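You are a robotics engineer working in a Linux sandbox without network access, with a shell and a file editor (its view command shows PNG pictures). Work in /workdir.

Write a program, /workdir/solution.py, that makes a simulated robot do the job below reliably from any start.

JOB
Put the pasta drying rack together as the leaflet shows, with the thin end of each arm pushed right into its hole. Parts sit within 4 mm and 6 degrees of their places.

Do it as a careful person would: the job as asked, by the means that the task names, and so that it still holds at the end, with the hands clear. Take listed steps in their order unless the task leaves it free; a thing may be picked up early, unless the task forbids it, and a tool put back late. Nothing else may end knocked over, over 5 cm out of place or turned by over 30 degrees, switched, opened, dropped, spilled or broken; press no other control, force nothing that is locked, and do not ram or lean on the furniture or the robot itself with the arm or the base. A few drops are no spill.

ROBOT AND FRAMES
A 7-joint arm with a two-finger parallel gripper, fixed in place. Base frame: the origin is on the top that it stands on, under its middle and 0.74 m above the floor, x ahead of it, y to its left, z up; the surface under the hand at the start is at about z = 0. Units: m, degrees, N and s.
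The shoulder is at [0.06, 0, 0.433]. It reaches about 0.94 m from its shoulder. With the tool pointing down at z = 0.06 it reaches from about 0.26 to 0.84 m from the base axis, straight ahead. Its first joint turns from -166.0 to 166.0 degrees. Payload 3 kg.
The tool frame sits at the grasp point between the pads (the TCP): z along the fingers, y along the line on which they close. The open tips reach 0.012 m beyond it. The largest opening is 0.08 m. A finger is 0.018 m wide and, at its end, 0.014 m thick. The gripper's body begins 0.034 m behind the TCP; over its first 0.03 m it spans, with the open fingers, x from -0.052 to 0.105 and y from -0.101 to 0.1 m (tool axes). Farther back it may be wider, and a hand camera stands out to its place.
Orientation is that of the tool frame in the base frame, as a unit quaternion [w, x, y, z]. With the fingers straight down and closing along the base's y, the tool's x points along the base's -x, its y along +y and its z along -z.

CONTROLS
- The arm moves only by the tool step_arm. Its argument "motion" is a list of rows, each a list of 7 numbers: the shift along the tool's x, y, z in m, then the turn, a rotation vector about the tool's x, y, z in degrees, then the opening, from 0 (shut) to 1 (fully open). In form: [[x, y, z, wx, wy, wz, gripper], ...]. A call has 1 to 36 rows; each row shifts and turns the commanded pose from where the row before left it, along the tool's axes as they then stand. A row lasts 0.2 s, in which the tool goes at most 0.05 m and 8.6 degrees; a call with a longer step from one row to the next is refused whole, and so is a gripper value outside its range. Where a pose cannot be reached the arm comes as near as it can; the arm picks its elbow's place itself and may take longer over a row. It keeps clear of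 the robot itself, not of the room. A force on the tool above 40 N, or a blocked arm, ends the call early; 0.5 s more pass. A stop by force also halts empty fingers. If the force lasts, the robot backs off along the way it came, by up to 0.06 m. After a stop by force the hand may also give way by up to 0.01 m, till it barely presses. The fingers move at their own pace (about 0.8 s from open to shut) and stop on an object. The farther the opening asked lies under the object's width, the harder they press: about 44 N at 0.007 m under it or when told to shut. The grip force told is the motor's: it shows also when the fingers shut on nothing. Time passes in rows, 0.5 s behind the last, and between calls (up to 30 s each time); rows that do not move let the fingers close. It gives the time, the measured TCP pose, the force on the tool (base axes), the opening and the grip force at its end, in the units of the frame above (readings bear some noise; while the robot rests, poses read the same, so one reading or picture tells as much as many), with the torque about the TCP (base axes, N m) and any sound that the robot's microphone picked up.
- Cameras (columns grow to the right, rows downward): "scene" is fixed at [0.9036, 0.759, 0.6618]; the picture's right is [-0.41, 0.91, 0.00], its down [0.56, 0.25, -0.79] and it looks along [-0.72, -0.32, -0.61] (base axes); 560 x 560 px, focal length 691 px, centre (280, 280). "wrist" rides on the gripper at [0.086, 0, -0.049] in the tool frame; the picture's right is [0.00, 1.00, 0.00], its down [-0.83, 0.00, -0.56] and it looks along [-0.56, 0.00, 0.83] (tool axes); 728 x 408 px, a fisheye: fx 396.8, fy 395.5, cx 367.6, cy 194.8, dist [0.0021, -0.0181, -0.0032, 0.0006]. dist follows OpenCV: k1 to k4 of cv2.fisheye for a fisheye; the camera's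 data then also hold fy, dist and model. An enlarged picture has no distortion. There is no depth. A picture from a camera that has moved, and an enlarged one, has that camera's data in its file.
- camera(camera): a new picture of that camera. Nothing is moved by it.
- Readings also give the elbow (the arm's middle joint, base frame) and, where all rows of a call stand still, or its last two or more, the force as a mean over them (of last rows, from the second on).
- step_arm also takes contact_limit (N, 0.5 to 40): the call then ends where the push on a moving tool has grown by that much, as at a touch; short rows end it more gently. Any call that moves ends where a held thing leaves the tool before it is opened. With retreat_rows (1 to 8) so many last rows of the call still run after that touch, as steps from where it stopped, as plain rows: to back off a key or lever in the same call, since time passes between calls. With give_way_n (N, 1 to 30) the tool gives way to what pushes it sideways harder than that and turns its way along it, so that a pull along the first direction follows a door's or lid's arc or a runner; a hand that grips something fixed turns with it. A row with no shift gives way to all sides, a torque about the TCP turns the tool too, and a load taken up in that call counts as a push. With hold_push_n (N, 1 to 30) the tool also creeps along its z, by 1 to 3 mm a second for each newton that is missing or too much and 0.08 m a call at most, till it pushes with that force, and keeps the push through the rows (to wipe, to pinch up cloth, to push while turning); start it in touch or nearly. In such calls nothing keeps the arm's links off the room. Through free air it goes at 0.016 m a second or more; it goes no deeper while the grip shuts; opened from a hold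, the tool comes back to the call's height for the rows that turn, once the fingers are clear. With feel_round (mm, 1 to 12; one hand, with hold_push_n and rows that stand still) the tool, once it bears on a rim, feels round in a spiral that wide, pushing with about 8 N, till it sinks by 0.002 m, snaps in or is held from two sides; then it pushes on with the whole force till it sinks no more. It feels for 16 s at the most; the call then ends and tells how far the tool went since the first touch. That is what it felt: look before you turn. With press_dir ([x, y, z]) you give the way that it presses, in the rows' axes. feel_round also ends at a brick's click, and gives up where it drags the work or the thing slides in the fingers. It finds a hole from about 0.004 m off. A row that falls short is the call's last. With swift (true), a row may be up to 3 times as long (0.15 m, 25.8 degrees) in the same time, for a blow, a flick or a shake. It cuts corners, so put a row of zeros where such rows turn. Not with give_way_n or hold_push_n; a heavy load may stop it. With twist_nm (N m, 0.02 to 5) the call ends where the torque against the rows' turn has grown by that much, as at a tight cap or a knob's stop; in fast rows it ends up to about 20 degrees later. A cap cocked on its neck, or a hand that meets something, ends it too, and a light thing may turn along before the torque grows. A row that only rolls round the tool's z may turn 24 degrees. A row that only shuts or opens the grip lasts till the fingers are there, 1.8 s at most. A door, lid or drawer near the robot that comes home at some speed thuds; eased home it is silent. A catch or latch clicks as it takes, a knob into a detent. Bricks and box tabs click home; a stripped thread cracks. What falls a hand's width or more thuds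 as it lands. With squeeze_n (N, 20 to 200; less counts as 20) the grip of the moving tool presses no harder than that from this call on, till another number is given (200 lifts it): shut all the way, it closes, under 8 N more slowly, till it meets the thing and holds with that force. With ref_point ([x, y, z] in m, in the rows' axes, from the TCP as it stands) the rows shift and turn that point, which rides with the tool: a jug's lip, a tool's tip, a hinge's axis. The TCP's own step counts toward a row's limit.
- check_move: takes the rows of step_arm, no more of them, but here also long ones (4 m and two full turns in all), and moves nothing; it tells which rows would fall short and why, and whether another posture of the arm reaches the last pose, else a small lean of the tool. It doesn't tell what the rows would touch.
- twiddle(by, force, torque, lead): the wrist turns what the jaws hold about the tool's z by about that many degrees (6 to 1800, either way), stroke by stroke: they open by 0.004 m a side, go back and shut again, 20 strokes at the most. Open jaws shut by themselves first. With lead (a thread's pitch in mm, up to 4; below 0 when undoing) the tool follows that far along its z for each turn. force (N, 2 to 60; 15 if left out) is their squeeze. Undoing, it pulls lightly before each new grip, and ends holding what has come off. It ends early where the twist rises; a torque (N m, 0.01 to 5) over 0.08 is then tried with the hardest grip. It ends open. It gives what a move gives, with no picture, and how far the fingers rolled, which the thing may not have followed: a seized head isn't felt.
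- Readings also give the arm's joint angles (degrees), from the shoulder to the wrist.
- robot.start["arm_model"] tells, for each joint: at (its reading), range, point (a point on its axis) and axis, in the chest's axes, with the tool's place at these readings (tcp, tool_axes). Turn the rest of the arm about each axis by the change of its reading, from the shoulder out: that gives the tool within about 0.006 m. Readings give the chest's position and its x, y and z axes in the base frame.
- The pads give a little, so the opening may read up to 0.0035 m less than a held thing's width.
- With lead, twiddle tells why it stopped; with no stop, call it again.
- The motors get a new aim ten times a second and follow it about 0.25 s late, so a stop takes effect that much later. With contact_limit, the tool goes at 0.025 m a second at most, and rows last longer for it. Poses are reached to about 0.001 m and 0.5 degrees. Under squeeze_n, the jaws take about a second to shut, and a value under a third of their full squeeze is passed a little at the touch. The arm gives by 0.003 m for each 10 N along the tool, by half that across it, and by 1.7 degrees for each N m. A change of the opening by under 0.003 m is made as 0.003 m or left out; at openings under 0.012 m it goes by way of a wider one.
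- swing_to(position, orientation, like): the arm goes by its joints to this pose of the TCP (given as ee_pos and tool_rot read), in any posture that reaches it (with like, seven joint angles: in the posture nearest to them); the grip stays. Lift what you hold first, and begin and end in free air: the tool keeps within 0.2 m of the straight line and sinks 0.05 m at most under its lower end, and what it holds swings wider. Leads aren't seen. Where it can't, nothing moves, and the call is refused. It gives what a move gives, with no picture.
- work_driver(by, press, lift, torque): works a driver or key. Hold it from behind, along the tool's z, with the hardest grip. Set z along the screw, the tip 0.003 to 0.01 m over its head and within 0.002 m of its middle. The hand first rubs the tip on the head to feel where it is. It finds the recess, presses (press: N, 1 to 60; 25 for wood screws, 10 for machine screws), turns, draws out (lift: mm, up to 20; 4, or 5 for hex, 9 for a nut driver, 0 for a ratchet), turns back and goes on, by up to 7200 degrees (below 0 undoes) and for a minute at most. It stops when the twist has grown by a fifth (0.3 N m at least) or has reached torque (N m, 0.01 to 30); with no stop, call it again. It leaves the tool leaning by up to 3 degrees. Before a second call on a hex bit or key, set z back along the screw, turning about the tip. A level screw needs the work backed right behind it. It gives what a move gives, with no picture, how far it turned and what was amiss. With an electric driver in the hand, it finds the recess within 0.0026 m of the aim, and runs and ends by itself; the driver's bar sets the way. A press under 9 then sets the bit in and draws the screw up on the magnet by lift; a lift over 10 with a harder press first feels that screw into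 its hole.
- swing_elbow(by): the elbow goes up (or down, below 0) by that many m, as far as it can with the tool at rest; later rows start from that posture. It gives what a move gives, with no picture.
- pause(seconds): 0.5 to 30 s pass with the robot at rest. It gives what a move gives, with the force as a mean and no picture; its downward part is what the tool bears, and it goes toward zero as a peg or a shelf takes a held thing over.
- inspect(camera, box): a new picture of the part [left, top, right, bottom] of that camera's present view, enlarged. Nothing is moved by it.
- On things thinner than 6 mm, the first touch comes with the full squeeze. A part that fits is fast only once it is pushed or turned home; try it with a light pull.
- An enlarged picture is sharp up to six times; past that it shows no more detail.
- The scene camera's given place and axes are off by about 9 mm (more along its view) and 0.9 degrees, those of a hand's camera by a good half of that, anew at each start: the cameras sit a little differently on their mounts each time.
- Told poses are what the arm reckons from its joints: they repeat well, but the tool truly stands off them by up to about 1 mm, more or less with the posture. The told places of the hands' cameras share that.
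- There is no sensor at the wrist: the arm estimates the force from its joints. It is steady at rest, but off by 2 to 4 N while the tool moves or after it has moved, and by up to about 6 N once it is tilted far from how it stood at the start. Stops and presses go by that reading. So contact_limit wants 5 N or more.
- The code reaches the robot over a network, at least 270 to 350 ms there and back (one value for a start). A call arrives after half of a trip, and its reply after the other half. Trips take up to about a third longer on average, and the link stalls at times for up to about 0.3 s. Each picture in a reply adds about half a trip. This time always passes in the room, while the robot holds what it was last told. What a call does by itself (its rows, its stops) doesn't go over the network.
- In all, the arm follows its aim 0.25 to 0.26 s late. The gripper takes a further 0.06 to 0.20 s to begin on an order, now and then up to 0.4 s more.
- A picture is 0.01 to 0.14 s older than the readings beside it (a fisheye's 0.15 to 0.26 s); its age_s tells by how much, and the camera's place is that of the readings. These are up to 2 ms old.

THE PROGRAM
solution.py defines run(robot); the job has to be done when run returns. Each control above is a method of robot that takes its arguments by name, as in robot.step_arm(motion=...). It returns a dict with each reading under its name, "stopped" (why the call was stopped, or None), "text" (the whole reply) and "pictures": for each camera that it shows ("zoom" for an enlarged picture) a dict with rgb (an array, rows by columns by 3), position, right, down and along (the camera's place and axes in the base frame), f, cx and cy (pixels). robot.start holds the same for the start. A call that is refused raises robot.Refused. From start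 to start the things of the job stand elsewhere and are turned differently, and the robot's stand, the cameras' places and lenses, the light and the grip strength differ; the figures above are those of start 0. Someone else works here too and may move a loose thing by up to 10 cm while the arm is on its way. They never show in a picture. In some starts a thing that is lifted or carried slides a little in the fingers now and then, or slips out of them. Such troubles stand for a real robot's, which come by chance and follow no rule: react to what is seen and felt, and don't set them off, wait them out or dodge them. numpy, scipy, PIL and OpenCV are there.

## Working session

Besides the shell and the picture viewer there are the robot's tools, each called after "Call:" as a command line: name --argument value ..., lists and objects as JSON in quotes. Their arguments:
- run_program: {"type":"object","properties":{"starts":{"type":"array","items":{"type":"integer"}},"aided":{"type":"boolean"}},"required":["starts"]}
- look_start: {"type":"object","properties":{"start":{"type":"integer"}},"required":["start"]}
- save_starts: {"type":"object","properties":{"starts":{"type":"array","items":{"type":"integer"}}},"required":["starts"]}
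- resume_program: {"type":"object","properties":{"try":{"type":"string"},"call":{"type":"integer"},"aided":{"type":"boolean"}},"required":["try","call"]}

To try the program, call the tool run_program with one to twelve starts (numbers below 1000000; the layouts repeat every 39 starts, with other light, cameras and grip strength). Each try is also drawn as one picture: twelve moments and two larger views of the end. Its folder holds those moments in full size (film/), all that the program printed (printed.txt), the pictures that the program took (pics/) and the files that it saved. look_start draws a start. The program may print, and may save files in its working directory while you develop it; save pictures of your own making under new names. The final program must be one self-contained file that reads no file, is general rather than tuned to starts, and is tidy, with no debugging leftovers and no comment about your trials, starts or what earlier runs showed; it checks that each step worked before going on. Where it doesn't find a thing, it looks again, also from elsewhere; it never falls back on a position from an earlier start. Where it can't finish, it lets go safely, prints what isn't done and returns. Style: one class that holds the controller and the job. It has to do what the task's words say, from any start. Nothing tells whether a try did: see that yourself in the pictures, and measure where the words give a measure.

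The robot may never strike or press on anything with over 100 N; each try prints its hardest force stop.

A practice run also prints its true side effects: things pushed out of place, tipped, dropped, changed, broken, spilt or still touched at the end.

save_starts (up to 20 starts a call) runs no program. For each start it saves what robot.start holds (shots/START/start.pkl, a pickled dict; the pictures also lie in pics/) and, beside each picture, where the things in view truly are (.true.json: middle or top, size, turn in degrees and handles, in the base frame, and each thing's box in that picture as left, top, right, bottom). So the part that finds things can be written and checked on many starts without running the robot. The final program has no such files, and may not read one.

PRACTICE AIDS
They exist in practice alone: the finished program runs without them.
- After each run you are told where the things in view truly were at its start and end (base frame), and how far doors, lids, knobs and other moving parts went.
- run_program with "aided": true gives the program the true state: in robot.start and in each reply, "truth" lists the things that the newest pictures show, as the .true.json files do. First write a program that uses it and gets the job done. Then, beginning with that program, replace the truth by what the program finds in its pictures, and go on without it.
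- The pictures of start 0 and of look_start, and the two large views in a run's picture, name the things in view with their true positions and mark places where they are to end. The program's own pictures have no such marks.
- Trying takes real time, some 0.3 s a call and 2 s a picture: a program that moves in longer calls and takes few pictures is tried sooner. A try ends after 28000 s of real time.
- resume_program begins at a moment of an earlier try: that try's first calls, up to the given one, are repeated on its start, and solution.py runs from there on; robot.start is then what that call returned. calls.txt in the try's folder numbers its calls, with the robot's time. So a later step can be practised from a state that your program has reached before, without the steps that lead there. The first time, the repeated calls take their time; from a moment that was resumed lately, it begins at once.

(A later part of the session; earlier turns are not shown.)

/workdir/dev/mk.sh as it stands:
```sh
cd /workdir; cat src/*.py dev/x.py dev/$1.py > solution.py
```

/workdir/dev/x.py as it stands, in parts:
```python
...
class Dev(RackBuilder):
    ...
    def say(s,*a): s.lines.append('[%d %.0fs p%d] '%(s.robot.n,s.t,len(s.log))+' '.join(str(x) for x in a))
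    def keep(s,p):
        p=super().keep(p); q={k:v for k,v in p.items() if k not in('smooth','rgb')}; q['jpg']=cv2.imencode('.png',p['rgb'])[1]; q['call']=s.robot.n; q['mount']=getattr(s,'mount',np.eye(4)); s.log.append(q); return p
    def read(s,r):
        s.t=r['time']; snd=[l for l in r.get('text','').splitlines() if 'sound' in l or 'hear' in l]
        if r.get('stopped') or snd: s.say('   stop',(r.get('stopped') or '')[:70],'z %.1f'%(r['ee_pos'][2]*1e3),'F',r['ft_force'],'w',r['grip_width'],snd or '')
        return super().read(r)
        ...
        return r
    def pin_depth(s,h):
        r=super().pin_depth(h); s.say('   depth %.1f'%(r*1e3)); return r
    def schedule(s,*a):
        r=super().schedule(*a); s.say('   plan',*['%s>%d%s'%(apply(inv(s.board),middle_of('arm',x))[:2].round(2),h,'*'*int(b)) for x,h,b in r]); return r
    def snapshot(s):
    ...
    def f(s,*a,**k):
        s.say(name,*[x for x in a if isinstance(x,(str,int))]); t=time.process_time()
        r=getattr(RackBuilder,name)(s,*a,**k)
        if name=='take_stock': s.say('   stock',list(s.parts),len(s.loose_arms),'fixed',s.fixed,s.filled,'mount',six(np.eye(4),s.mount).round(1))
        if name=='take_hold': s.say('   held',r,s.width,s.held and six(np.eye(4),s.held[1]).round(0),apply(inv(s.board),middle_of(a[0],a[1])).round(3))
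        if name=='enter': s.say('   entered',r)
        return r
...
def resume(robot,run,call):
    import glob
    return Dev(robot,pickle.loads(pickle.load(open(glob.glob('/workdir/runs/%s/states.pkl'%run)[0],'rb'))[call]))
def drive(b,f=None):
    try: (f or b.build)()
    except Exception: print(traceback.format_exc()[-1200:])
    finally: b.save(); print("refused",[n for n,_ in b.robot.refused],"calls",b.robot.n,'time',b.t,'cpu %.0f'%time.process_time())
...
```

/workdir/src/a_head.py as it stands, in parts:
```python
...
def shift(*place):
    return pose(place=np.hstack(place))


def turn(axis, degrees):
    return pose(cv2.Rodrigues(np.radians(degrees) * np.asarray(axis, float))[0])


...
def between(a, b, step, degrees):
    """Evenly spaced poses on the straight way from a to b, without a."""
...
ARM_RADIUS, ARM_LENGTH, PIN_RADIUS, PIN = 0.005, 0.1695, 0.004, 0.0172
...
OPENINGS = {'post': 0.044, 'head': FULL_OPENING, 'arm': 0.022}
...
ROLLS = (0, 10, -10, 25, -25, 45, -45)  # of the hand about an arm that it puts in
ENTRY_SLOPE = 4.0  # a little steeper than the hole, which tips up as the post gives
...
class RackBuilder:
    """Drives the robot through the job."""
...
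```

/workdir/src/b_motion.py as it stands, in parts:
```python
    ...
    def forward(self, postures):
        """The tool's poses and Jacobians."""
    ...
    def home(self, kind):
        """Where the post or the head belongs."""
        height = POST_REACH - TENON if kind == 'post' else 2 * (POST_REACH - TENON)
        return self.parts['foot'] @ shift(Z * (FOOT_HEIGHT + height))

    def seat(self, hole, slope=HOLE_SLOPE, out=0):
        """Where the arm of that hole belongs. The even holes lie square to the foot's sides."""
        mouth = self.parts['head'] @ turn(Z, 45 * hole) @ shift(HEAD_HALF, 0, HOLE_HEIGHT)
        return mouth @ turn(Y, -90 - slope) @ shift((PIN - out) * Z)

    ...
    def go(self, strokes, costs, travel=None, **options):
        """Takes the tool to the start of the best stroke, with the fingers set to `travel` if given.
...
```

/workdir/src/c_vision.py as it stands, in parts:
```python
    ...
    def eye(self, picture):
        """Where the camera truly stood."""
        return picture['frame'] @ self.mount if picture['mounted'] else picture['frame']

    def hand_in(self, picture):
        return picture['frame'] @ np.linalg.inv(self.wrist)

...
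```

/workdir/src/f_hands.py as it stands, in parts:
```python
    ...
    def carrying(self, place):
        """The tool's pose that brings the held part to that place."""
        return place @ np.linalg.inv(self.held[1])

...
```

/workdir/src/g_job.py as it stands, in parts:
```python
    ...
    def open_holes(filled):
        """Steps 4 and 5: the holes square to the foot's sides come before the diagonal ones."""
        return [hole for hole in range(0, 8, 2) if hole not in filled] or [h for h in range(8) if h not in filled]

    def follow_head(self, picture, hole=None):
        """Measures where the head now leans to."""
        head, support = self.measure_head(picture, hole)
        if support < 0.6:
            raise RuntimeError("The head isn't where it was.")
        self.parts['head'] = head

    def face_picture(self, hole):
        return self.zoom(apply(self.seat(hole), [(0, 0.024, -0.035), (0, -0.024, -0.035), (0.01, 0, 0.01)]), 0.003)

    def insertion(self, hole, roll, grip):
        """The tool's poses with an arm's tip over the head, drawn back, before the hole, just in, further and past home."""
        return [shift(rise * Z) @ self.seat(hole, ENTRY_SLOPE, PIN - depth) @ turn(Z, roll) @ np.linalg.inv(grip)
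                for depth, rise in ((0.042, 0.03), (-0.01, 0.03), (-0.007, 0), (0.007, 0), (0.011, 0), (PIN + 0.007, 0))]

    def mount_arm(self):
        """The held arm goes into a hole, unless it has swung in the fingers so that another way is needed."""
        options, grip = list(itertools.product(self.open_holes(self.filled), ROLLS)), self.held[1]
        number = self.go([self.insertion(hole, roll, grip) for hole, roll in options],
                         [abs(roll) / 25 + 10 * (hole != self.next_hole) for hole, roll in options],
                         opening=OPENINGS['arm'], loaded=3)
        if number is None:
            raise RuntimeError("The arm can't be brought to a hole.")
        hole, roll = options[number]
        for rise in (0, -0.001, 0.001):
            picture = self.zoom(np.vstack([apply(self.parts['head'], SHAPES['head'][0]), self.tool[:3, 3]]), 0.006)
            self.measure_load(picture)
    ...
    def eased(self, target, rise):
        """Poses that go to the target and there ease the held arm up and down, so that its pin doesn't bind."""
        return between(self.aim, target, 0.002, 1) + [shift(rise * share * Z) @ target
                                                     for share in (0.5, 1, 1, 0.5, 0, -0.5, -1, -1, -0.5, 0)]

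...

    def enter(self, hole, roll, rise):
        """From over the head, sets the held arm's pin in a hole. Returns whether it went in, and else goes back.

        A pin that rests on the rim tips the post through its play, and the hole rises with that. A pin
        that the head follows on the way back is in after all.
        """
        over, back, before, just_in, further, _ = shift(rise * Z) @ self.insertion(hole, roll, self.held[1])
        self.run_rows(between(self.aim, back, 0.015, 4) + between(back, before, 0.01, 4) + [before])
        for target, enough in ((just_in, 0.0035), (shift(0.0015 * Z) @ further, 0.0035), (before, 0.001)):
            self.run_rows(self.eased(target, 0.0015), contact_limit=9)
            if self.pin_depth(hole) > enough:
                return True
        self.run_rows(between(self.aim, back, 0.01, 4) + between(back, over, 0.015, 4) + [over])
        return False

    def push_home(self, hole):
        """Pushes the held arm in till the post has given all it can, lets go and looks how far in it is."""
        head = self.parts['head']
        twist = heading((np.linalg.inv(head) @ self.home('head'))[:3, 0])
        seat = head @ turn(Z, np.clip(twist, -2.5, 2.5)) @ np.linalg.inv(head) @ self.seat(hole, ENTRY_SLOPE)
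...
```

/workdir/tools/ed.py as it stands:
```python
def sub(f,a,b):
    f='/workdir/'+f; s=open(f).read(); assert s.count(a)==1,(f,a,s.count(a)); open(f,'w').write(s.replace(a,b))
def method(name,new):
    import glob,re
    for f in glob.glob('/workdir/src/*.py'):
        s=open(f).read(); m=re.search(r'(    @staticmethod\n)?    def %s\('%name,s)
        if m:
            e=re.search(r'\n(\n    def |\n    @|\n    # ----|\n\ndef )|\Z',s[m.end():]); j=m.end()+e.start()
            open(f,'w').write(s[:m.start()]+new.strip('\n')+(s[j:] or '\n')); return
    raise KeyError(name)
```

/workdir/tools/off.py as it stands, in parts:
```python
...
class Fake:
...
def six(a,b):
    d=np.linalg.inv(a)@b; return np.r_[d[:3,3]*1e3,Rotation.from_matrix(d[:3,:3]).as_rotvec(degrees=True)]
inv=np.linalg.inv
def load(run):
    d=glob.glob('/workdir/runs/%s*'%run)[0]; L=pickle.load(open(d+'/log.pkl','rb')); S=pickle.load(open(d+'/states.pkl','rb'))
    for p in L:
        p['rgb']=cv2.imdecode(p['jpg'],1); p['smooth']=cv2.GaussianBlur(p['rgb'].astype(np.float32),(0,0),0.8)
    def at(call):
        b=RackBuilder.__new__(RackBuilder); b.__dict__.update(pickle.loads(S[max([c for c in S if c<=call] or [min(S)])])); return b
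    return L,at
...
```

```bash
cd /workdir && cat tools/en.py tools/lm.py; ls runs | tail -30; ls runs/025_start50; cat runs/025_start50/trace.txt | head -120
```

```text
exec(open('tools/off.py').read())
import re
for run in sorted(sum([glob.glob('runs/%s*'%a) for a in sys.argv[1:]],[])):
    T=open(run+'/trace.txt').read().splitlines(); L=pickle.load(open(run+'/log.pkl','rb')); out=[]
    S=pickle.load(open(run+'/states.pkl','rb'))
    for i,l in enumerate(T):
        m=re.match(r'\[(\d+) \d+s p(\d+)\] enter (\d) (-?\d+)',l)
        if m:
            b=RackBuilder.__new__(RackBuilder); b.__dict__.update(pickle.loads(S[max([c for c in S if c<=int(m[1])] or [min(S)])])); h=int(m[3])
            p=L[int(m[2])]; f={k:v for k,v,_ in p.get('fits',[])}
            res=[x for x in T[i:i+12] if 'entered' in x or 'SETBACK' in x][0]
            if 'head' in f and 'arm' in f and 'entered' in res:
                q=L[int(m[2])+1]; f2={k:v for k,v,_ in q.get('fits',[])}
                g=inv(b.hand_in(p))@f['arm']; tip=(b.hand_in(q)@g)[:3,3]; inward=-(b.home('head')@turn(Z,45*h))[:3,0]; lat=np.cross(Z,inward)
                home=b.home('head')[:3,3]; b.parts['head']=f2['head']; t=apply(inv(b.seat(h)),tip)
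                out.append('%s%s:%.0f>%.0f(%.0f>%.0f)d%.1f'%(h,'' if 'True' in res else 'X',(f['head'][:3,3]-home)@inward*1e3,(f2['head'][:3,3]-home)@inward*1e3,(f['head'][:3,3]-home)@lat*1e3,(f2['head'][:3,3]-home)@lat*1e3,(t[2]+PIN)*1e3))
    if out: print(run[14:],*out)
# lm.py cols size run:pic ...
exec(open('tools/off.py').read())
ims=[]; R={}
for a in sys.argv[3:]:
    run,ks=a.split(':'); L,at=load(run)
    for i in map(int,ks.split(',')):
        p=L[i-1]; b=at(p['call']); b.mount=p['mount'] if p['call']>9 else at(12).mount
        im=draw(b,p,p.get('fits',[]),int(sys.argv[2])); cv2.putText(im,'%s:%d'%(run[-2:],i),(4,16),0,0.55,(0,255,255),1); ims.append(im)
montage(ims,int(sys.argv[1]))
016_start33
016_start34
016_start4
017_start9
018_start9
019_start9
020_start9
021_start0
021_start25
021_start4
022_start25
022_start39
022_start42
022_start49
022_start51
022_start73
023_start40
023_start41
023_start44
023_start45
023_start46
023_start47
023_start50
023_start52
023_start53
023_start54
023_start55
023_start56
024_start50
025_start50
calls.txt
film
film.png
log.pkl
pics
printed.txt
solution.py
states.pkl
trace.txt
truth.pkl
[187 431s p0] mount_arm
[190 437s p1]    fit measure_load arm 0.98 [ 0.8  0.3 -1.4 -0.   0.6 -0. ]
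[190 437s p1]    fit measure_head head 1.36 [-0. -0.  0. -0.  0.  0.]
[190 437s p1] enter 0 -10 0
[193 445s p2]    fit measure_head head 1.77 [ 0.   0.   0.1  0.  -0.1  0. ]
[193 445s p2]    depth 0.2
[195 450s p3]    fit measure_head head 1.52 [ 0.   0.   0.1  0.  -0.1 -0. ]
[195 450s p3]    depth 0.6
[197 456s p4]    fit measure_head head 1.76 [-0.  -0.   0.1  0.   0.  -0. ]
[197 456s p4]    depth -6.6
[198 460s p4]    entered False
[199 460s p5]    fit measure_load arm 0.99 [-0.  -0.1  0.   0.1  0.  -0. ]
[199 460s p5]    fit measure_head head 1.51 [-0. -0.  0. -0.  0. -0.]
[199 460s p5] enter 0 -10
[202 468s p6]    fit measure_head head 1.83 [ 0.   0.   0.1  0.  -0.1 -0. ]
[202 468s p6]    depth -1.0
[204 473s p7]    fit measure_head head 1.89 [ 0.  -0.   0.1  0.  -0.  -0. ]
[204 473s p7]    depth 2.9
[206 479s p8]    fit measure_head head 1.88 [-0.  0.  0.  0.  0. -0.]
[206 479s p8]    depth -5.2
[207 483s p8]    entered False
[208 483s p9]    fit measure_load arm 0.99 [ 0.3 -0.  -0.   0.   0.3  0. ]
[208 483s p9]    fit measure_head head 1.42 [-0. -0.  0. -0.  0. -0.]
[208 483s p9] enter 0 -10
[211 491s p10]    fit measure_head head 1.79 [ 0.   0.   0.1  0.  -0.1 -0. ]
[211 491s p10]    depth -0.6
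[213 496s p11]    fit measure_head head 1.51 [ 0.   0.   0.1  0.  -0.  -0. ]
[213 496s p11]    depth 0.0
[215 503s p12]    fit measure_head head 1.75 [-0. -0.  0. -0.  0.  0.]
[215 503s p12]    depth -7.2
[216 507s p12]    entered False
[216 507s p12] SETBACK The arm didn't find its hole.
[216 507s p12] take_stock
[227 530s p15] check_rack
[230 536s p16]    fit measure_head head 1.39 [-0.  0.  0.  0.  0. -0.]
[230 536s p16]    arm 2 out 0.0 sup 0.96
[230 536s p16]    arm 4 out 0.0 sup 0.98
[230 536s p16]    arm 6 out 0.0 sup 0.95
[230 536s p16]    fit take_stock arm 0.79 [-0.   0.3  0.5 -0.   0.   0. ]
[230 536s p16]    fit take_stock arm 0.73 [-0.   0.3  0.2 -0.1  0.  -0. ]
[230 536s p16]    fit take_stock arm 0.91 [-3.5  1.2 -0.1 -0.   0.2  0. ]
[230 536s p16]    fit take_stock arm 0.65 [-0.   2.   1.7 -0.6  0.  -0. ]
[230 536s p16]    fit take_stock arm 0.62 [-0.5  1.3  1.5 -0.3  0.  -0. ]
[230 536s p16]    fit take_stock arm 0.55 [-0.  -1.3 -0.3  0.5  0.  -0. ]
[230 536s p16]    fit take_stock arm 0.56 [-1.6 -0.5 -0.8  0.9  0.7  0. ]
[230 536s p16]    stock ['foot', 'post', 'head'] 4 fixed {'head', 'post'} {2, 4, 6} mount [ -1.3   5.7 -19.4  -0.4  -0.3   0.3]
[230 536s p16] mount_arm
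[232 542s p17]    fit measure_load arm 0.99 [-0.2 -0.  -0.1  0.   0.1  0. ]
[232 542s p17]    fit measure_head head 1.44 [-0. -0.  0. -0.  0.  0.]
[232 542s p17] enter 0 -10 0
[235 550s p18]    fit measure_head head 1.90 [ 0.  0.  0.  0. -0. -0.]
[235 550s p18]    depth 7.1
[235 550s p18]    entered True
[235 550s p18] push_home 0
[237 556s p19]    fit measure_head head 1.74 [-0.  -0.   0.1  0.  -0.  -0. ]
[237 556s p19]    depth 15.2
[239 561s p20]    fit measure_head head 1.59 [-0.  -0.   0.1  0.  -0.  -0. ]
[239 561s p20]    depth 14.8
[241 566s p21]    fit measure_head head 1.43 [-0.  -0.   0.1  0.  -0.   0. ]
[241 566s p21]    depth 14.8
[244 571s p22]    fit measure_head head 1.87 [ 0.  0.  0.  0. -0.  0.]
[244 571s p22]    arm 0 out 0.0 sup 0.99
[244 571s p22]    plan [ 0.24 -0.04]>5 [ 0.28 -0.04]>1 [-0.18 -0.26]>3 [ 0.12 -0.26]>7
[244 571s p22] take_hold arm
[247 580s p23]    fit look_closely arm 0.89 [-0.   1.1 -0.7 -0.1  0.   0. ]
[247 580s p23]    fit look_closely arm 0.89 [-0. -0. -0.  0.  0. -0.]
[250 588s p23]    held True 0.0088 [ 65.   0.  -7.   0. 100.   0.] [ 0.24 -0.04  0.03]
[251 590s p23] mount_arm
[255 597s p24]    fit measure_load arm 0.96 [ 1.4  0.1 -0.6  0.1  0.2 -0. ]
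[255 597s p24]    fit measure_head head 2.09 [ 0.1  0.1  0.1  0.2 -0.1 -0. ]
[255 597s p24] enter 5 0 0
[258 606s p25]    fit measure_head head 1.93 [ 0.  0.  0.  0. -0.  0.]
[258 606s p25]    depth 8.2
[258 606s p25]    entered True
[258 606s p25] push_home 5
[260 612s p26]    fit measure_head head 1.85 [ 0.1  0.1  0.1 -0.   0.   0. ]
[260 612s p26]    depth 16.4
[263 616s p27]    fit measure_head head 1.84 [ 0.  0.  0.  0. -0. -0.]
[263 616s p27]    arm 5 out 0.0 sup 0.98
[263 616s p27]    plan [ 0.28 -0.04]>7 [-0.18 -0.26]>1 [ 0.12 -0.26]>3
[263 616s p27] take_hold arm
[267 628s p28]    fit look_closely arm 0.95 [ 0.   1.2 -1.6 -0.  -0.  -0. ]
[267 628s p28]    fit look_closely arm 0.95 [ 0. -0.  0.  0. -0.  0.]
[270 636s p28]    held True 0.0092 [63.  0. 23.  0. 72.  0.] [ 0.28 -0.04  0.03]
[271 638s p28] mount_arm
[275 646s p29]    fit measure_load arm 0.98 [ 0.4  0.1 -1.5  0.1  1.8  0. ]
[275 646s p29]    fit measure_head head 1.59 [-0. -0. -0. -0.  0. -0.]
[275 646s p29] enter 7 0 0
[278 655s p30]    fit measure_head head 1.74 [ 0. -0.  0. -0. -0.  0.]
[278 655s p30]    depth 8.7
[278 655s p30]    entered True
[278 655s p30] push_home 7
[280 661s p31]    fit measure_head head 1.31 [-0.   0.   0.1 -0.  -0.   0.1]
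[280 661s p31]    depth 15.1
[282 666s p32]    fit measure_head head 1.61 [-0.   0.   0.1 -0.  -0.   0. ]
[282 666s p32]    depth 14.3
[284 670s p33]    fit measure_head head 1.34 [-0.   0.   0.1 -0.  -0.  -0. ]
[284 670s p33]    depth 14.2
[287 675s p34]    fit measure_head head 1.73 [ 0. -0.  0. -0. -0.  0.]
[287 675s p34]    arm 7 out 0.0 sup 0.99
[287 675s p34]    plan [-0.18 -0.26]>1 [ 0.12 -0.26]>3
[287 675s p34] take_hold arm
[290 683s p35]    fit look_closely arm 0.89 [ 0.  -6.5 -1.   0.6 -0.  -0. ]
[290 683s p35]    fit look_closely arm 0.88 [ 0. -0. -0.  0. -0. -0.]
[290 683s p35]    held True 0.0221 None [-0.18 -0.26  0.01]
[290 683s p35]    plan [ 0.12 -0.26]>1 [-0.18 -0.26]>3
[290 683s p35] take_hold arm
[293 690s p36]    fit look_closely arm 0.77 [-0.   1.3 -0.6 -0.2  0.   0. ]
[293 690s p36]    fit look_closely arm 0.77 [-0.  0. -0. -0.  0. -0.]
[296 698s p36]    held True 0.0088 [63.  0. 30.  0. 72.  0.] [ 0.12 -0.26  0.01]
[297 700s p36] mount_arm
[301 707s p37]    fit measure_load arm 0.99 [ 0.1  0.2 -0.6  0.1  0.5 -0. ]
[301 707s p37]    fit measure_head head 1.58 [ 0. -0.  0. -0. -0.  0.]
[301 707s p37] enter 1 0 0
[304 716s p38]    fit measure_head head 1.91 [ 0.  0.  0.  0. -0.  0.]
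[304 716s p38]    depth 8.1
[304 716s p38]    entered True
[304 716s p38] push_home 1
[306 722s p39]    fit measure_head head 1.82 [ 0.   0.   0.1  0.  -0.   0. ]
[306 722s p39]    depth 15.3
```

```bash
cd /workdir && python3 tools/lm.py 3 440 025_start50:1,2,4,9,10,12,17,18,19 && cat > tools/lat.py <<'EOF'
exec(open('tools/off.py').read())
run=sys.argv[1]; hole=int(sys.argv[2]); L,at=load(run)
for i in map(int,sys.argv[3].split(',')):
    p=L[i-1]; b=at(p['call']); b.mount=p['mount']; f={k:v for k,v,_ in p.get('fits',[])}
    if 'head' not in f: continue
    b.parts['head']=f['head']; seat=b.seat(hole)
    grip=inv(b.hand_in(p))@f['arm'] if 'arm' in f else p['load'][1]
    b2=at(p['call']); b2.parts['head']=b2.home('head')
    print(i,p['call'],'tip in seat',six(seat,b.hand_in(p)@grip).round(1),'head vs home(seat axes)',(inv(b2.seat(hole))@seat)[:3,3].round(4)*1e3,'grip',six(np.eye(4),grip).round(1))
EOF
python3 tools/lat.py 025_start50 0 1,2,3,4,5,6,7,8,9,10,11,12,17,18,19,20,21
```

```text
1 190 tip in seat [28.9  0.1 23.6  0.1 -1.4 -9.9] head vs home(seat axes) [ 0.6  0.7 -1. ] grip [61.6  0.3 22.1 -0.  72.7  0. ]
2 193 tip in seat [ -0.5   1.3 -16.2  -0.2  -1.7  -9.8] head vs home(seat axes) [1.2 1.1 4.8] grip [61.6  0.3 22.1 -0.  72.8  0. ]
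3 195 tip in seat [  0.8   0.3 -15.1  -0.7  -1.8  -9.8] head vs home(seat axes) [1.3 1.3 7.4] grip [61.6  0.3 22.1 -0.  72.8  0. ]
4 197 tip in seat [ -0.1   1.2 -23.6  -0.6  -1.9  -9.9] head vs home(seat axes) [ 0.8  1.2 -1.1] grip [61.6  0.3 22.1 -0.  72.8  0. ]
5 199 tip in seat [28.5  1.3 24.1 -0.4 -1.8 -9.9] head vs home(seat axes) [ 1.1  1.1 -0.9] grip [61.6  0.1 22.1  0.1 72.8 -0.1]
6 202 tip in seat [ -2.6   1.4 -17.   -0.2  -1.7  -9.5] head vs home(seat axes) [1.7 1.3 6. ] grip [61.6  0.1 22.1  0.1 72.9 -0.1]
7 204 tip in seat [ -1.    0.4 -13.2  -0.9  -1.7  -9.5] head vs home(seat axes) [1.6 1.8 6.1] grip [61.6  0.1 22.1  0.1 72.9 -0.1]
8 206 tip in seat [ -1.    0.7 -22.4  -1.2  -2.1  -9.4] head vs home(seat axes) [ 1.1  1.8 -1.6] grip [61.6  0.1 22.1  0.1 72.9 -0.1]
9 208 tip in seat [27.6  2.3 24.7 -1.3 -1.6 -9.8] head vs home(seat axes) [ 0.9  1.7 -1.4] grip [61.7  0.1 21.7  0.1 73.1 -0.1]
10 211 tip in seat [  0.1   1.5 -16.5   0.3  -1.7  -9.7] head vs home(seat axes) [1.5 1.9 5.5] grip [61.7  0.1 21.7  0.1 73.  -0.1]
11 213 tip in seat [  0.7   0.1 -15.2   0.2  -1.7  -9.6] head vs home(seat axes) [1.6 3.  8. ] grip [61.7  0.1 21.7  0.1 73.  -0.1]
12 215 tip in seat [  0.2   2.6 -23.8   0.2  -2.   -9.7] head vs home(seat axes) [ 1.   1.6 -1.1] grip [61.7  0.1 21.7  0.1 73.  -0.1]
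17 232 tip in seat [27.7 -0.3 24.9  0.1 -1.7 -9.9] head vs home(seat axes) [ 0.9  1.4 -1.1] grip [61.5  0.1 21.9  0.1 73.  -0.1]
18 235 tip in seat [-0.6  0.4 -9.8  0.2 -1.8 -9.6] head vs home(seat axes) [ 0.9  2.  -1.2] grip [61.5  0.1 21.9  0.1 73.  -0.1]
19 237 tip in seat [-0.6  0.2 -0.7 -0.2 -3.1 -9.5] head vs home(seat axes) [1.3 2.2 4.7] grip [61.5  0.1 21.9  0.1 73.  -0.1]
20 239 tip in seat [-0.2  0.1 -0.7  0.1 -3.8 -9.5] head vs home(seat axes) [1.4 2.4 6.7] grip [61.5  0.1 21.9  0.1 73.  -0.1]
21 241 tip in seat [ 0.1  0.  -0.6  0.4 -4.  -9.5] head vs home(seat axes) [1.5 2.2 7.8] grip [61.5  0.1 21.9  0.1 73.  -0.1]
```

View /workdir/out/a.png

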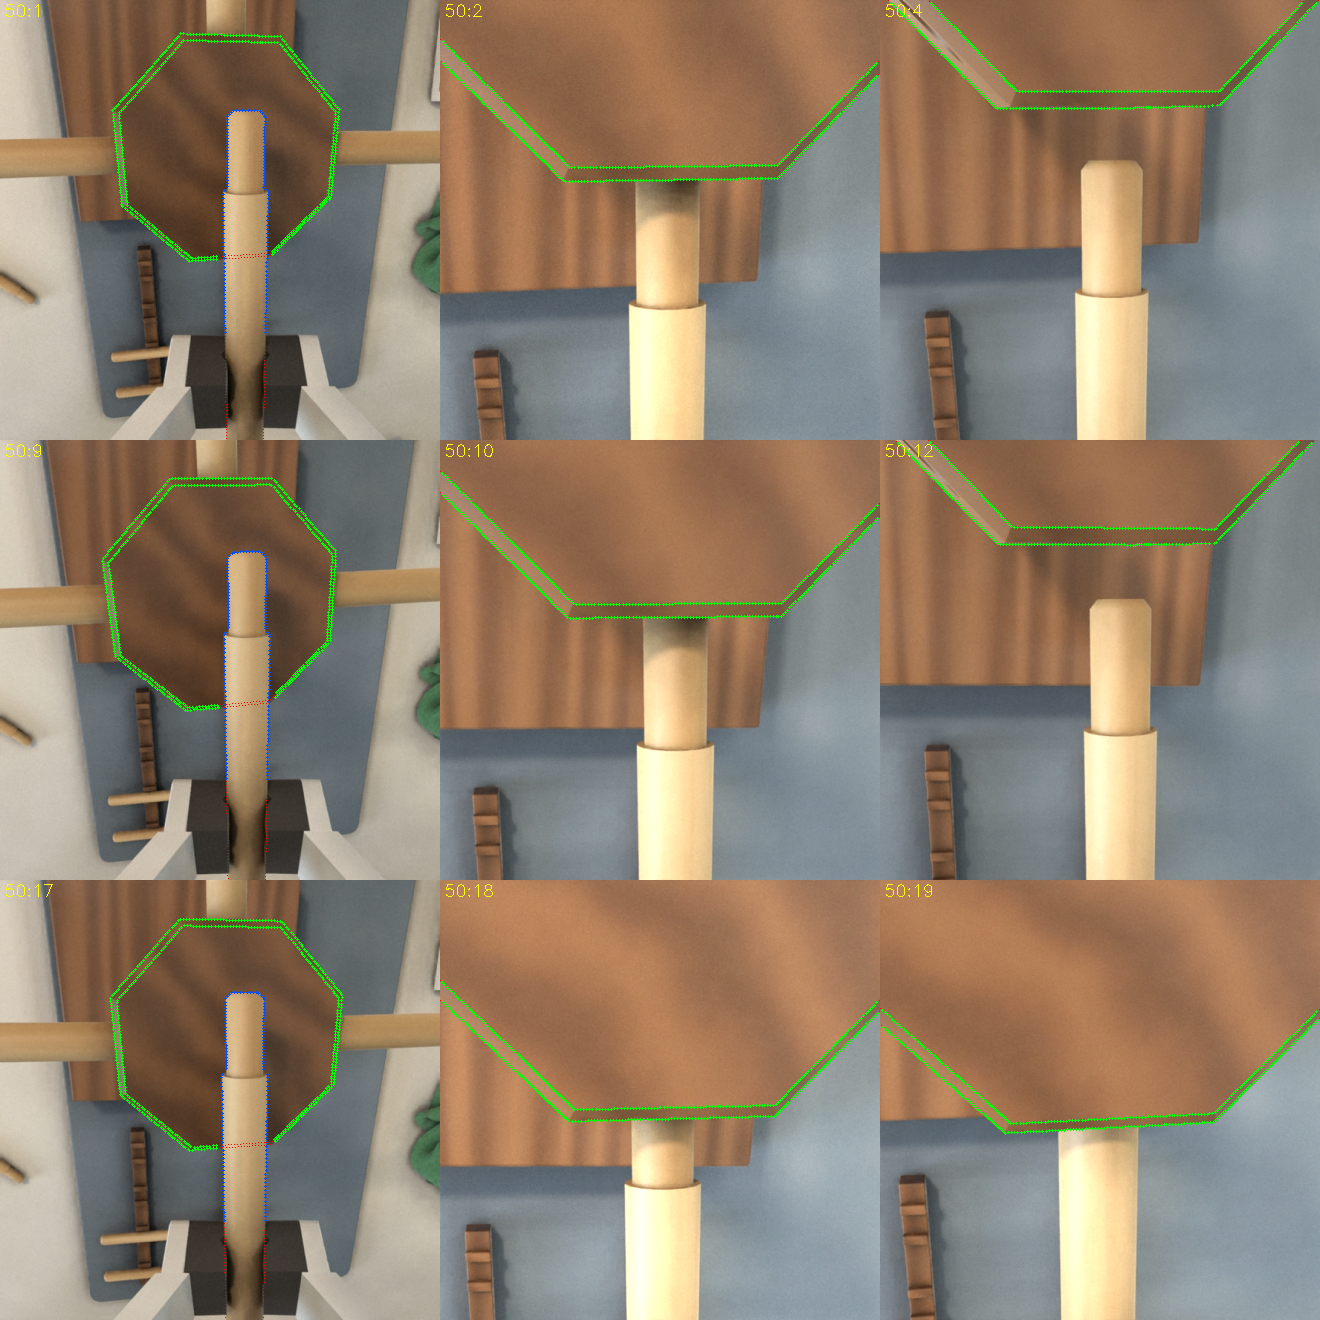

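```bash
cd /workdir && sed -n 186,200p runs/025_start50/calls.txt | cut -c1-250; cat >> dev/x.py <<'EOF'
_rr=RackBuilder.run_rows
def run_rows(s,poses,**o):
    r=_rr(s,poses,**o)
    if getattr(Dev,'VERB',0): s.say('      rows',len(poses),r,'err',six(poses[-1],s.tool).round(1))
    return r
Dev.run_rows=run_rows
_sw=RackBuilder.swing
def swing(s,p):
    r=_sw(s,p)
    if getattr(Dev,'VERB',0): s.say('      swing',r,'err',six(s.aim,s.tool).round(1))
    return r
Dev.swing=swing
EOF
cat > dev/g2.py <<'EOF'
def run(robot):
    Dev.VERB=1
    b=resume(robot,'023_start50',187)
    def f():
        options, grip = list(itertools.product(b.open_holes(b.filled), ROLLS)), b.held[1]
        number = b.go([b.insertion(hole, roll, grip) for hole, roll in options],
                         [abs(roll) / 25 + 10 * (hole != b.next_hole) for hole, roll in options],
                         opening=OPENINGS['arm'], loaded=3)
        hole, roll = options[number]
        over, back, before, just_in, further, _ = b.insertion(hole, roll, b.held[1])
        b.run_rows([b.aim]*3)
        for k in range(3):
            b.run_rows(between(b.aim, back, 0.015, 4) + between(back, before, 0.01, 4) + [before])
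            b.run_rows([b.aim]*3)
            b.run_rows([b.aim]*3)
            b.run_rows(b.eased(before@shift(0,0,0),0.0015),contact_limit=9)
            b.run_rows(b.eased(before@shift(0,0,0),0.0015),contact_limit=9)
            for y in (0.001,0.002,0.001,0,-0.001,-0.002,-0.001,0): b.run_rows([before@shift(0,y,0)]*2)
            b.run_rows(between(b.aim, back, 0.01, 4) + between(back, over, 0.015, 4) + [over])
    drive(b,f)
EOF
sh dev/mk.sh g2
```

```text
186 429.4 s step_arm
187 431.4 s step_arm
188 434.7 s swing_to
189 436.8 s swing_to
190 437.3 s inspect
191 440.7 s step_arm
192 444.9 s step_arm
193 445.4 s inspect
194 450.1 s step_arm
195 450.5 s inspect
196 456.1 s step_arm
197 456.5 s inspect
198 460.1 s step_arm
199 460.4 s inspect
200 463.9 s step_arm
```

Call:
resume_program --try "023_start50" --call 187

```text
start 50: the program ran to its end; ended at 513 s after 45 calls; force stops 0; side effects: dr arm5 is still touched; picture: runs/026_start50/film.png
truly, at the start (base frame, m): rack foot middle [0.565, 0.221, 0.029], turned -139.0 degrees; rack post middle [0.795, 0.215, 0.025], turned -55.0 degrees; rack head middle [0.642, 0.05, 0.036], turned -60.0 degrees; rack arm middle [0.677, 0.312, 0.029], turned 131.0 degrees; rack arm middle [0.711, 0.341, 0.029], turned 131.0 degrees; rack arm middle [0.746, 0.37, 0.029], turned 131.0 degrees; rack arm middle [0.78, 0.4, 0.029], turned 131.0 degrees; rack arm middle [0.458, 0.122, 0.029], turned 131.0 degrees; rack arm middle [0.424, 0.093, 0.029], turned 131.0 degrees; rack arm middle [0.39, 0.063, 0.029], turned 131.0 degrees; rack arm middle [0.355, 0.034, 0.029], turned 131.0 degrees; drying rack board middle [0.597, 0.183, 0.014], turned -139.0 degrees; green t-shirt middle [0.666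, -0.158, 0.032], its own corners (two of the hem, then the upper outer ends) [[0.607, -0.106, 0.001], [0.664, -0.151, 0.001], [0.632, -0.263, 0.001], [0.682, -0.065, 0.001]], the middle of its top edge [0.71, -0.233, 0.005], 21% lying open; drying rack leaflet middle [0.94, 0.12, 0.133], turned -135.0 degrees
truly, at the end (base frame, m): rack foot middle [0.564, 0.221, 0.029], turned -139.0 degrees; rack post middle [0.565, 0.221, 0.136], turned 131.0 degrees; rack head middle [0.565, 0.221, 0.25], turned -50.0 degrees; rack arm middle [0.501, 0.295, 0.262], turned 131.0 degrees; rack arm middle [0.628, 0.147, 0.262], turned -50.0 degrees; rack arm middle [0.566, 0.503, 0.005], turned 176.0 degrees; rack arm middle [0.338, 0.302, 0.005], turned 86.0 degrees; rack arm middle [0.639, 0.285, 0.262], turned 41.0 degrees; rack arm middle [0.51, 0.175, 0.297], turned -139.0 degrees; rack arm middle [0.389, 0.063, 0.029], turned 131.0 degrees; rack arm middle [0.355, 0.034, 0.029], turned 131.0 degrees; drying rack board middle [0.597, 0.183, 0.014], turned -139.0 degrees
refused [] calls 232 time 512.9 cpu 1
```

```bash
cd /workdir && cat runs/026*/trace.txt
```

```text
[188 435s p0]       swing True err [-0.3  0.  -0.2 -0.2 -0.1  0.1]
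[189 437s p0]       swing True err [ 0.   0.1  0.2 -0.2  0.1  0.3]
[190 438s p0]       rows 3 True err [-0.   0.1 -0.  -0.2  0.1  0.3]
[191 441s p0]       rows 9 True err [ 0.1  0.3 -0.4  0.2 -0.2 -0.2]
[192 443s p0]       rows 3 True err [ 0.1  0.3 -0.5  0.2 -0.2 -0.2]
[193 444s p0]       rows 3 True err [ 0.1  0.3 -0.5  0.2 -0.2 -0.2]
[194 447s p0]       rows 11 True err [ 0.   0.3 -0.3  0.2 -0.2 -0.2]
[195 450s p0]       rows 11 True err [-0.   0.4 -0.4  0.2 -0.2 -0.2]
[196 452s p0]       rows 2 True err [-0.1  0.9  0.3  0.2 -0.2 -0.2]
[197 453s p0]       rows 2 True err [ 0.  -0.2  0.3  0.2 -0.2 -0.2]
[198 454s p0]       rows 2 True err [ 0.   0.8  0.3  0.2 -0.2 -0.2]
[199 455s p0]       rows 2 True err [ 0.3  0.2  0.   0.2 -0.2 -0.2]
[200 457s p0]       rows 2 True err [-0.5  0.6 -0.2  0.2 -0.2 -0.2]
[201 458s p0]       rows 2 True err [ 0.3  1.   0.   0.2 -0.2 -0.2]
[202 459s p0]       rows 2 True err [ 0.3 -0.  -0.1  0.2 -0.2 -0.2]
[203 460s p0]       rows 2 True err [ 0.1  0.2  0.1  0.2 -0.2 -0.2]
[204 463s p0]       rows 9 True err [-0.1  0.2  0.4 -0.1  0.  -0.2]
[205 466s p0]       rows 9 True err [-0.2  0.6 -0.3 -0.1  0.  -0.2]
[206 467s p0]       rows 3 True err [-0.2  0.5 -0.3 -0.1  0.  -0.2]
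[207 469s p0]       rows 3 True err [-0.2  0.5 -0.3 -0.1  0.  -0.2]
[208 472s p0]       rows 11 True err [-0.3  0.3  0.  -0.1  0.  -0.2]
[209 475s p0]       rows 11 True err [-0.3  0.4  0.  -0.1  0.  -0.2]
[210 476s p0]       rows 2 True err [-0.4 -0.6  0.1 -0.1  0.  -0.2]
[211 477s p0]       rows 2 True err [-0.4  0.   0.3 -0.1  0.  -0.2]
[212 479s p0]       rows 2 True err [-0.4  1.   0.3 -0.1  0.  -0.2]
[213 480s p0]       rows 2 True err [-0.2  0.7  0.1 -0.1  0.  -0.2]
[214 481s p0]       rows 2 True err [ 0.   0.1  0.1 -0.1  0.  -0.2]
[215 482s p0]       rows 2 True err [ 0.   0.5  0.1 -0.1  0.  -0.2]
[216 484s p0]       rows 2 True err [-0.   0.1  0.3 -0.1  0.  -0.2]
[217 485s p0]       rows 2 True err [-0.2  0.7  0.3 -0.1  0.  -0.2]
[218 488s p0]       rows 9 True err [ 0.1  0.2 -0.3 -0.1  0.  -0.2]
[219 491s p0]       rows 9 True err [-0.2  0.6 -0.3 -0.1  0.  -0.2]
[220 492s p0]       rows 3 True err [-0.2  0.5 -0.3 -0.1  0.  -0.2]
[221 494s p0]       rows 3 True err [-0.2  0.6 -0.3 -0.1  0.  -0.2]
[222 497s p0]       rows 11 True err [-0.3  0.5  0.2 -0.1  0.  -0.2]
[223 500s p0]       rows 11 True err [-0.2  0.6 -0.  -0.1  0.  -0.2]
[224 501s p0]       rows 2 True err [-0.3 -0.4  0.1 -0.1  0.  -0.2]
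[225 502s p0]       rows 2 True err [-0.4  0.2  0.4 -0.1  0.  -0.2]
[226 504s p0]       rows 2 True err [-0.4  1.2  0.4 -0.1  0.  -0.2]
[227 505s p0]       rows 2 True err [-0.1  0.6  0.1 -0.1  0.  -0.2]
[228 506s p0]       rows 2 True err [ 0.1  0.2 -0.2 -0.1  0.  -0.2]
[229 508s p0]       rows 2 True err [ 0.1  0.5 -0.2 -0.1  0.  -0.2]
[230 509s p0]       rows 2 True err [ 0.   0.1  0.1 -0.1  0.  -0.2]
[231 510s p0]       rows 2 True err [-0.2  0.3  0.1 -0.1  0.  -0.2]
[232 513s p0]       rows 9 True err [ 0.  -0.2 -0.1 -0.1  0.  -0.2]
```

```bash
cd /workdir && cat > /tmp/e.py <<'EOF'
exec(open('tools/ed.py').read())
method('insertion','''
    def insertion(self, hole, roll, grip):
        """The tool's poses with an arm's tip over the head, drawn back, before the hole, just in, further and past home."""
        return [shift(rise * Z) @ self.seat(hole, ENTRY_SLOPE, PIN - depth) @ turn(Z, roll) @ np.linalg.inv(grip)
                for depth, rise in ((0.042, 0.03), (-0.01, 0.03), (-0.007, 0), (0.007, 0), (0.011, 0), (PIN + 0.007, 0))]

    def line_up(self, before):
        """Brings the held arm's tip up to its hole along its axis, again while the joints' friction leaves it aside."""
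        arm = before @ self.held[1]
        way = [self.carrying(arm @ shift(ahead * Z)) for ahead in (-0.002, 0.0005, 0.003, 0.0045, 0.0045)]
        for _ in range(4):
            self.run_rows(way)
            self.aim = self.tool.copy()
            if np.linalg.norm((np.linalg.inv(arm) @ self.tool @ self.held[1])[:2, 3]) < 0.0005:
                break
''')
method('enter','''
    def enter(self, hole, roll, rise):
        """From over the head, sets the held arm's pin in a hole. Returns whether it went in, and else goes back.

        A pin that rests on the rim tips the post through its play, and the hole rises with that. A pin
        that the head follows on the way back is in after all.
        """
        back, before = self.insertion(hole, roll, self.held[1])[1:3]
        self.run_rows(between(self.aim, back, 0.015, 4) + between(back, before, 0.01, 4) + [before])
        self.follow_head(self.face_picture(hole), hole)
        over, back, before, just_in, further, _ = shift(rise * Z) @ self.insertion(hole, roll, self.held[1])
        self.line_up(before)
        for target, enough in ((just_in, 0.0035), (shift(0.0015 * Z) @ further, 0.0035), (before, 0.001)):
            self.run_rows(self.eased(target, 0.0015), contact_limit=9)
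            if self.pin_depth(hole) > enough:
                return True
        self.run_rows(between(self.aim, back, 0.01, 4) + between(back, over, 0.015, 4) + [over])
        return False
''')
sub('dev/x.py',"""    def pin_depth(s,h):
        r=super().pin_depth(h); s.say('   depth %.1f'%(r*1e3)); return r""","""    def pin_depth(s,h):
        r=super().pin_depth(h); s.say('   depth %.1f'%(r*1e3),'tip vs rest',(inv(s.seat(h))@s.tool@s.held[1])[:3,3].round(4)*1e3); return r
    def line_up(s,b):
        n=s.robot.n; super().line_up(b); s.say('   lined',s.robot.n-n,(inv(b@s.held[1])@s.tool@s.held[1])[:3,3].round(4)*1e3)""")
EOF
python3 /tmp/e.py; sh dev/mk.sh g1
```

```text
(no output)
```

Call:
resume_program --try "023_start50" --call 187

```text
start 50: the program ran to its end; ended at 679 s after 106 calls; force stops 0; side effects: none; picture: runs/027_start50/film.png
truly, at the start (base frame, m): rack foot middle [0.565, 0.221, 0.029], turned -139.0 degrees; rack post middle [0.795, 0.215, 0.025], turned -55.0 degrees; rack head middle [0.642, 0.05, 0.036], turned -60.0 degrees; rack arm middle [0.677, 0.312, 0.029], turned 131.0 degrees; rack arm middle [0.711, 0.341, 0.029], turned 131.0 degrees; rack arm middle [0.746, 0.37, 0.029], turned 131.0 degrees; rack arm middle [0.78, 0.4, 0.029], turned 131.0 degrees; rack arm middle [0.458, 0.122, 0.029], turned 131.0 degrees; rack arm middle [0.424, 0.093, 0.029], turned 131.0 degrees; rack arm middle [0.39, 0.063, 0.029], turned 131.0 degrees; rack arm middle [0.355, 0.034, 0.029], turned 131.0 degrees; drying rack board middle [0.597, 0.183, 0.014], turned -139.0 degrees; green t-shirt middle [0.666, -0.158, 0.032], its own corners (two of the hem, then the upper outer ends) [[0.607, -0.106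, 0.001], [0.664, -0.151, 0.001], [0.632, -0.263, 0.001], [0.682, -0.065, 0.001]], the middle of its top edge [0.71, -0.233, 0.005], 21% lying open; drying rack leaflet middle [0.94, 0.12, 0.133], turned -135.0 degrees
truly, at the end (base frame, m): rack foot middle [0.564, 0.221, 0.029], turned -139.0 degrees; rack post middle [0.564, 0.221, 0.136], turned 131.0 degrees; rack head middle [0.565, 0.221, 0.25], turned -49.0 degrees; rack arm middle [0.5, 0.294, 0.262], turned 131.0 degrees; rack arm middle [0.63, 0.148, 0.262], turned -48.0 degrees; rack arm middle [0.571, 0.318, 0.262], turned 86.0 degrees; rack arm middle [0.662, 0.213, 0.262], turned -4.0 degrees; rack arm middle [0.638, 0.285, 0.262], turned 42.0 degrees; rack arm middle [0.493, 0.154, 0.262], turned -137.0 degrees; rack arm middle [0.467, 0.228, 0.262], turned 175.0 degrees; rack arm middle [0.558, 0.123, 0.262], turned -94.0 degrees; drying rack board middle [0.597, 0.183, 0.014], turned -139.0 degrees
The rack is put together.
refused [] calls 293 time 678.6 cpu 42
```

```bash
cd /workdir && grep -v 'fit ' runs/027*/trace.txt
```

```text
[187 431s p0] mount_arm
[190 437s p1] enter 0 -10 0
[193 445s p2]    lined 1 [0.2 0.4 3.9]
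[195 449s p3]    depth 1.9 tip vs rest [-0.3 -0.6 -9.4]
[197 454s p4]    depth 10.1 tip vs rest [ 0.8  0.1 -5.8]
[197 454s p4]    entered True
[197 454s p4] push_home 0
[199 460s p5]    depth 16.6 tip vs rest [-0.3  0.1  4.8]
[202 464s p6]    arm 0 out 0.0 sup 0.99
[202 464s p6]    plan [ 0.28 -0.05]>1 [-0.18 -0.26]>7 [ 0.24 -0.05]>5 [ 0.12 -0.26]>3
[202 464s p6] take_hold arm
[209 485s p7]    held True 0.0092 [63.  0. 23.  0. 72.  0.] [ 0.28 -0.04  0.03]
[210 487s p7] mount_arm
[215 497s p8] enter 1 0 0
[218 504s p9]    lined 1 [-0.3  0.4  4.2]
[220 508s p10]    depth 6.8 tip vs rest [ -0.3  -0.7 -10.4]
[220 508s p10]    entered True
[220 508s p10] push_home 1
[222 514s p11]    depth 16.4 tip vs rest [ 0.7 -0.6  4.5]
[225 519s p12]    arm 1 out 0.0 sup 0.98
[225 519s p12]    plan [-0.18 -0.26]>5 [ 0.24 -0.05]>3 [ 0.12 -0.26]>7
[225 519s p12] take_hold arm
[232 539s p13]    held True 0.0088 [63.  0. 31.  0. 72.  0.] [-0.18 -0.26  0.01]
[233 541s p13] mount_arm
[236 546s p14] enter 5 0 0
[240 555s p15]    lined 2 [ 0.1 -0.2  4. ]
[242 559s p16]    depth 7.5 tip vs rest [ -0.2   0.2 -10. ]
[242 559s p16]    entered True
[242 559s p16] push_home 5
[244 566s p17]    depth 16.0 tip vs rest [-0.3 -0.   4.9]
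[247 570s p18]    arm 5 out 0.0 sup 0.99
[247 570s p18]    plan [ 0.24 -0.05]>7 [ 0.12 -0.26]>3
[247 570s p18] take_hold arm
[254 589s p19]    held True 0.0088 [ 66.   0.  -8.   0. 100.   0.] [ 0.24 -0.04  0.03]
[255 591s p19] mount_arm
[259 600s p20] enter 7 0 0
[262 608s p21]    lined 1 [ 0.2 -0.5  4.6]
[264 612s p22]    depth 6.7 tip vs rest [ -0.6   0.3 -10.3]
[264 612s p22]    entered True
[264 612s p22] push_home 7
[266 619s p23]    depth 17.3 tip vs rest [-1.   0.1  4.7]
[269 624s p24]    arm 7 out 0.0 sup 0.97
[269 624s p24]    plan [ 0.12 -0.26]>3
[269 624s p24] take_hold arm
[276 642s p25]    held True 0.0088 [63.  0. 31.  0. 72.  0.] [ 0.12 -0.26  0.01]
[277 644s p25] mount_arm
[281 651s p26] enter 3 0 0
[284 659s p27]    lined 1 [ 0.3 -0.4  4.5]
[286 663s p28]    depth 7.1 tip vs rest [ -0.4   0.8 -10.1]
[286 663s p28]    entered True
[286 663s p28] push_home 3
[288 669s p29]    depth 16.5 tip vs rest [-0.1  0.5  4.4]
[291 674s p30]    arm 3 out 0.0 sup 0.99
[291 674s p30] check_rack
[293 679s p31]    arm 0 out 0.0 sup 0.97
[293 679s p31]    arm 1 out 0.0 sup 0.97
[293 679s p31]    arm 2 out 0.0 sup 0.93
[293 679s p31]    arm 3 out 0.0 sup 0.98
[293 679s p31]    arm 4 out 0.0 sup 0.96
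[293 679s p31]    arm 5 out 0.0 sup 0.96
[293 679s p31]    arm 6 out 0.0 sup 0.93
[293 679s p31]    arm 7 out 0.0 sup 0.93
```

```bash
cd /workdir && python3 tools/lat.py 027_start50 0 1,2,3,4,5; python3 tools/lat.py 027_start50 1 8,9,10,11; python3 tools/lat.py 027_start50 3 26,27,28,29; python3 - <<'EOF'
exec(open('tools/off.py').read())
L,at=load('027_start50')
for p in L[:5]: print(p['position'],p['right'],p['along'],p['cx'],p['cy'],p['f'],p.get('age_s'))
L,at=load('025_start50')
for p in L[:5]: print(p['position'],p['right'],p['along'],p['cx'],p['cy'],p['f'],p.get('age_s'))
EOF
```

```text
1 190 tip in seat [28.9  0.2 23.8  0.1 -1.2 -9.8] head vs home(seat axes) [ 0.7  0.8 -0.9] grip [61.6  0.3 22.  -0.  72.9  0. ]
2 192 tip in seat [  0.5   1.  -24.   -0.   -1.9  -9.8] head vs home(seat axes) [ 0.8  0.6 -0.9] grip [61.6  0.3 22.  -0.  72.8  0. ]
3 195 tip in seat [ -0.7   0.5 -15.5   0.1  -1.8  -9.9] head vs home(seat axes) [1.5 0.7 5.3] grip [61.6  0.3 22.  -0.  72.8  0. ]
4 197 tip in seat [  0.4   0.2  -6.9   0.   -2.  -10. ] head vs home(seat axes) [1.2 1.4 0.5] grip [61.6  0.3 22.  -0.  72.8  0. ]
5 199 tip in seat [ -0.5   0.2  -0.7   0.2  -3.  -10.3] head vs home(seat axes) [1.3 1.4 4.7] grip [61.6  0.3 22.  -0.  72.8  0. ]
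8 215 tip in seat [29.4 -0.  22.9  0.3 -0.9  0.2] head vs home(seat axes) [ 0.2  0.2 -2. ] grip [61.6  0.2 22.9  0.  72.6 -0. ]
9 217 tip in seat [ -0.2   0.7 -24.6  -0.1  -1.5   0. ] head vs home(seat axes) [ 0.4  0.4 -2.4] grip [61.6  0.2 22.9  0.  72.7 -0. ]
10 220 tip in seat [ -0.5   0.4 -10.3   0.   -1.7   0.3] head vs home(seat axes) [ 0.4  0.3 -2.4] grip [61.6  0.2 22.9  0.  72.7 -0. ]
11 222 tip in seat [ 0.  -0.5 -0.7 -0.2 -2.7  0.4] head vs home(seat axes) [0.8 1.2 3.2] grip [61.6  0.2 22.9  0.  72.7 -0. ]
26 281 tip in seat [30.6 -1.7 22.7 -0.4 -0.7 -0.1] head vs home(seat axes) [ 0.1 -0.1  0.1] grip [61.9  0.3 29.1 -0.  73.3  0. ]
27 283 tip in seat [  0.2  -0.6 -23.3   0.2  -1.9   0. ] head vs home(seat axes) [ 0.1 -0.2 -0.2] grip [61.9  0.3 29.  -0.  73.4  0. ]
28 286 tip in seat [-0.4  0.6 -9.7 -0.4 -1.9  0.1] head vs home(seat axes) [ 0.2 -0.2 -0.2] grip [61.9  0.3 29.  -0.  73.4  0. ]
29 288 tip in seat [-0.5 -0.1 -0.7 -0.8 -3.1  0.1] head vs home(seat axes) [0.4 0.2 5.2] grip [61.9  0.3 29.  -0.  73.4  0. ]
[0.57  0.241 0.358] [ 0.646 -0.743  0.175] [-0.156 -0.353 -0.923] 391.3 395.5 667.8 0.234
[0.534 0.208 0.332] [ 0.648 -0.743  0.169] [-0.162 -0.351 -0.922] 347.4 613.5 1098.7 0.243
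[0.544 0.218 0.331] [ 0.654 -0.736  0.175] [-0.158 -0.359 -0.92 ] 340.2 637.7 1140.3 0.245
[0.548 0.221 0.331] [ 0.654 -0.736  0.175] [-0.16  -0.36  -0.919] 352.4 626.3 1125.3 0.222
[0.556 0.229 0.33 ] [ 0.656 -0.733  0.18 ] [-0.169 -0.374 -0.912] 352.0 531.3 1207.0 0.229
[0.569 0.241 0.358] [ 0.647 -0.741  0.177] [-0.154 -0.355 -0.922] 387.9 395.5 668.4 0.221
[0.544 0.216 0.331] [ 0.649 -0.742  0.171] [-0.16  -0.352 -0.922] 345.1 637.5 1146.7 0.233
[0.547 0.22  0.332] [ 0.649 -0.741  0.171] [-0.16  -0.353 -0.922] 345.4 634.8 1135.5 0.226
[0.534 0.208 0.331] [ 0.649 -0.742  0.171] [-0.16  -0.353 -0.922] 354.2 611.3 1089.2 0.215
[0.571 0.239 0.359] [ 0.648 -0.742  0.171] [-0.16  -0.352 -0.922] 383.4 402.9 682.3 0.223
```

```bash
cd /workdir && cat > dev/g2.py <<'EOF'
def run(robot):
    Dev.VERB=1
    b=resume(robot,'023_start50',187)
    def cmp():
        for kind in ('inspect','camera'):
            r=b.robot.inspect(camera='wrist',box=[300,100,420,220]) if kind=='inspect' else b.robot.camera(camera='wrist')
            p=b.keep(list(r['pictures'].values())[0]); t0=b.tool.copy()
            if 'ee_pos' in r: b.read(r)
            b.say(kind,'ee_pos' in r,six(t0,b.tool).round(2),six(b.tool,b.hand_in(p)).round(2),six(b.tool,b.forward(b.joints[None])[0][0]).round(2))
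        b.read(b.robot.pause(seconds=0.5)); b.say('pause',six(t0,b.tool).round(2))
    def f():
        options, grip = list(itertools.product(b.open_holes(b.filled), ROLLS)), b.held[1]
        number = b.go([b.insertion(hole, roll, grip) for hole, roll in options],
                         [abs(roll) / 25 + 10 * (hole != b.next_hole) for hole, roll in options],
                         opening=OPENINGS['arm'], loaded=3)
        hole, roll = options[number]
        over, back, before, just_in, further, _ = b.insertion(hole, roll, b.held[1])
        cmp()
        b.run_rows(between(b.aim, back, 0.015, 4) + between(back, before, 0.01, 4) + [before])
        cmp()
        b.run_rows(b.eased(before@shift(0,0,0),0.0015),contact_limit=9)
        cmp()
        for y in (0.001,0.002,0.001,0): b.run_rows([before@shift(0,y,0)]*2); cmp()
    drive(b,f)
EOF
sh dev/mk.sh g2
```

```text
(no output)
```

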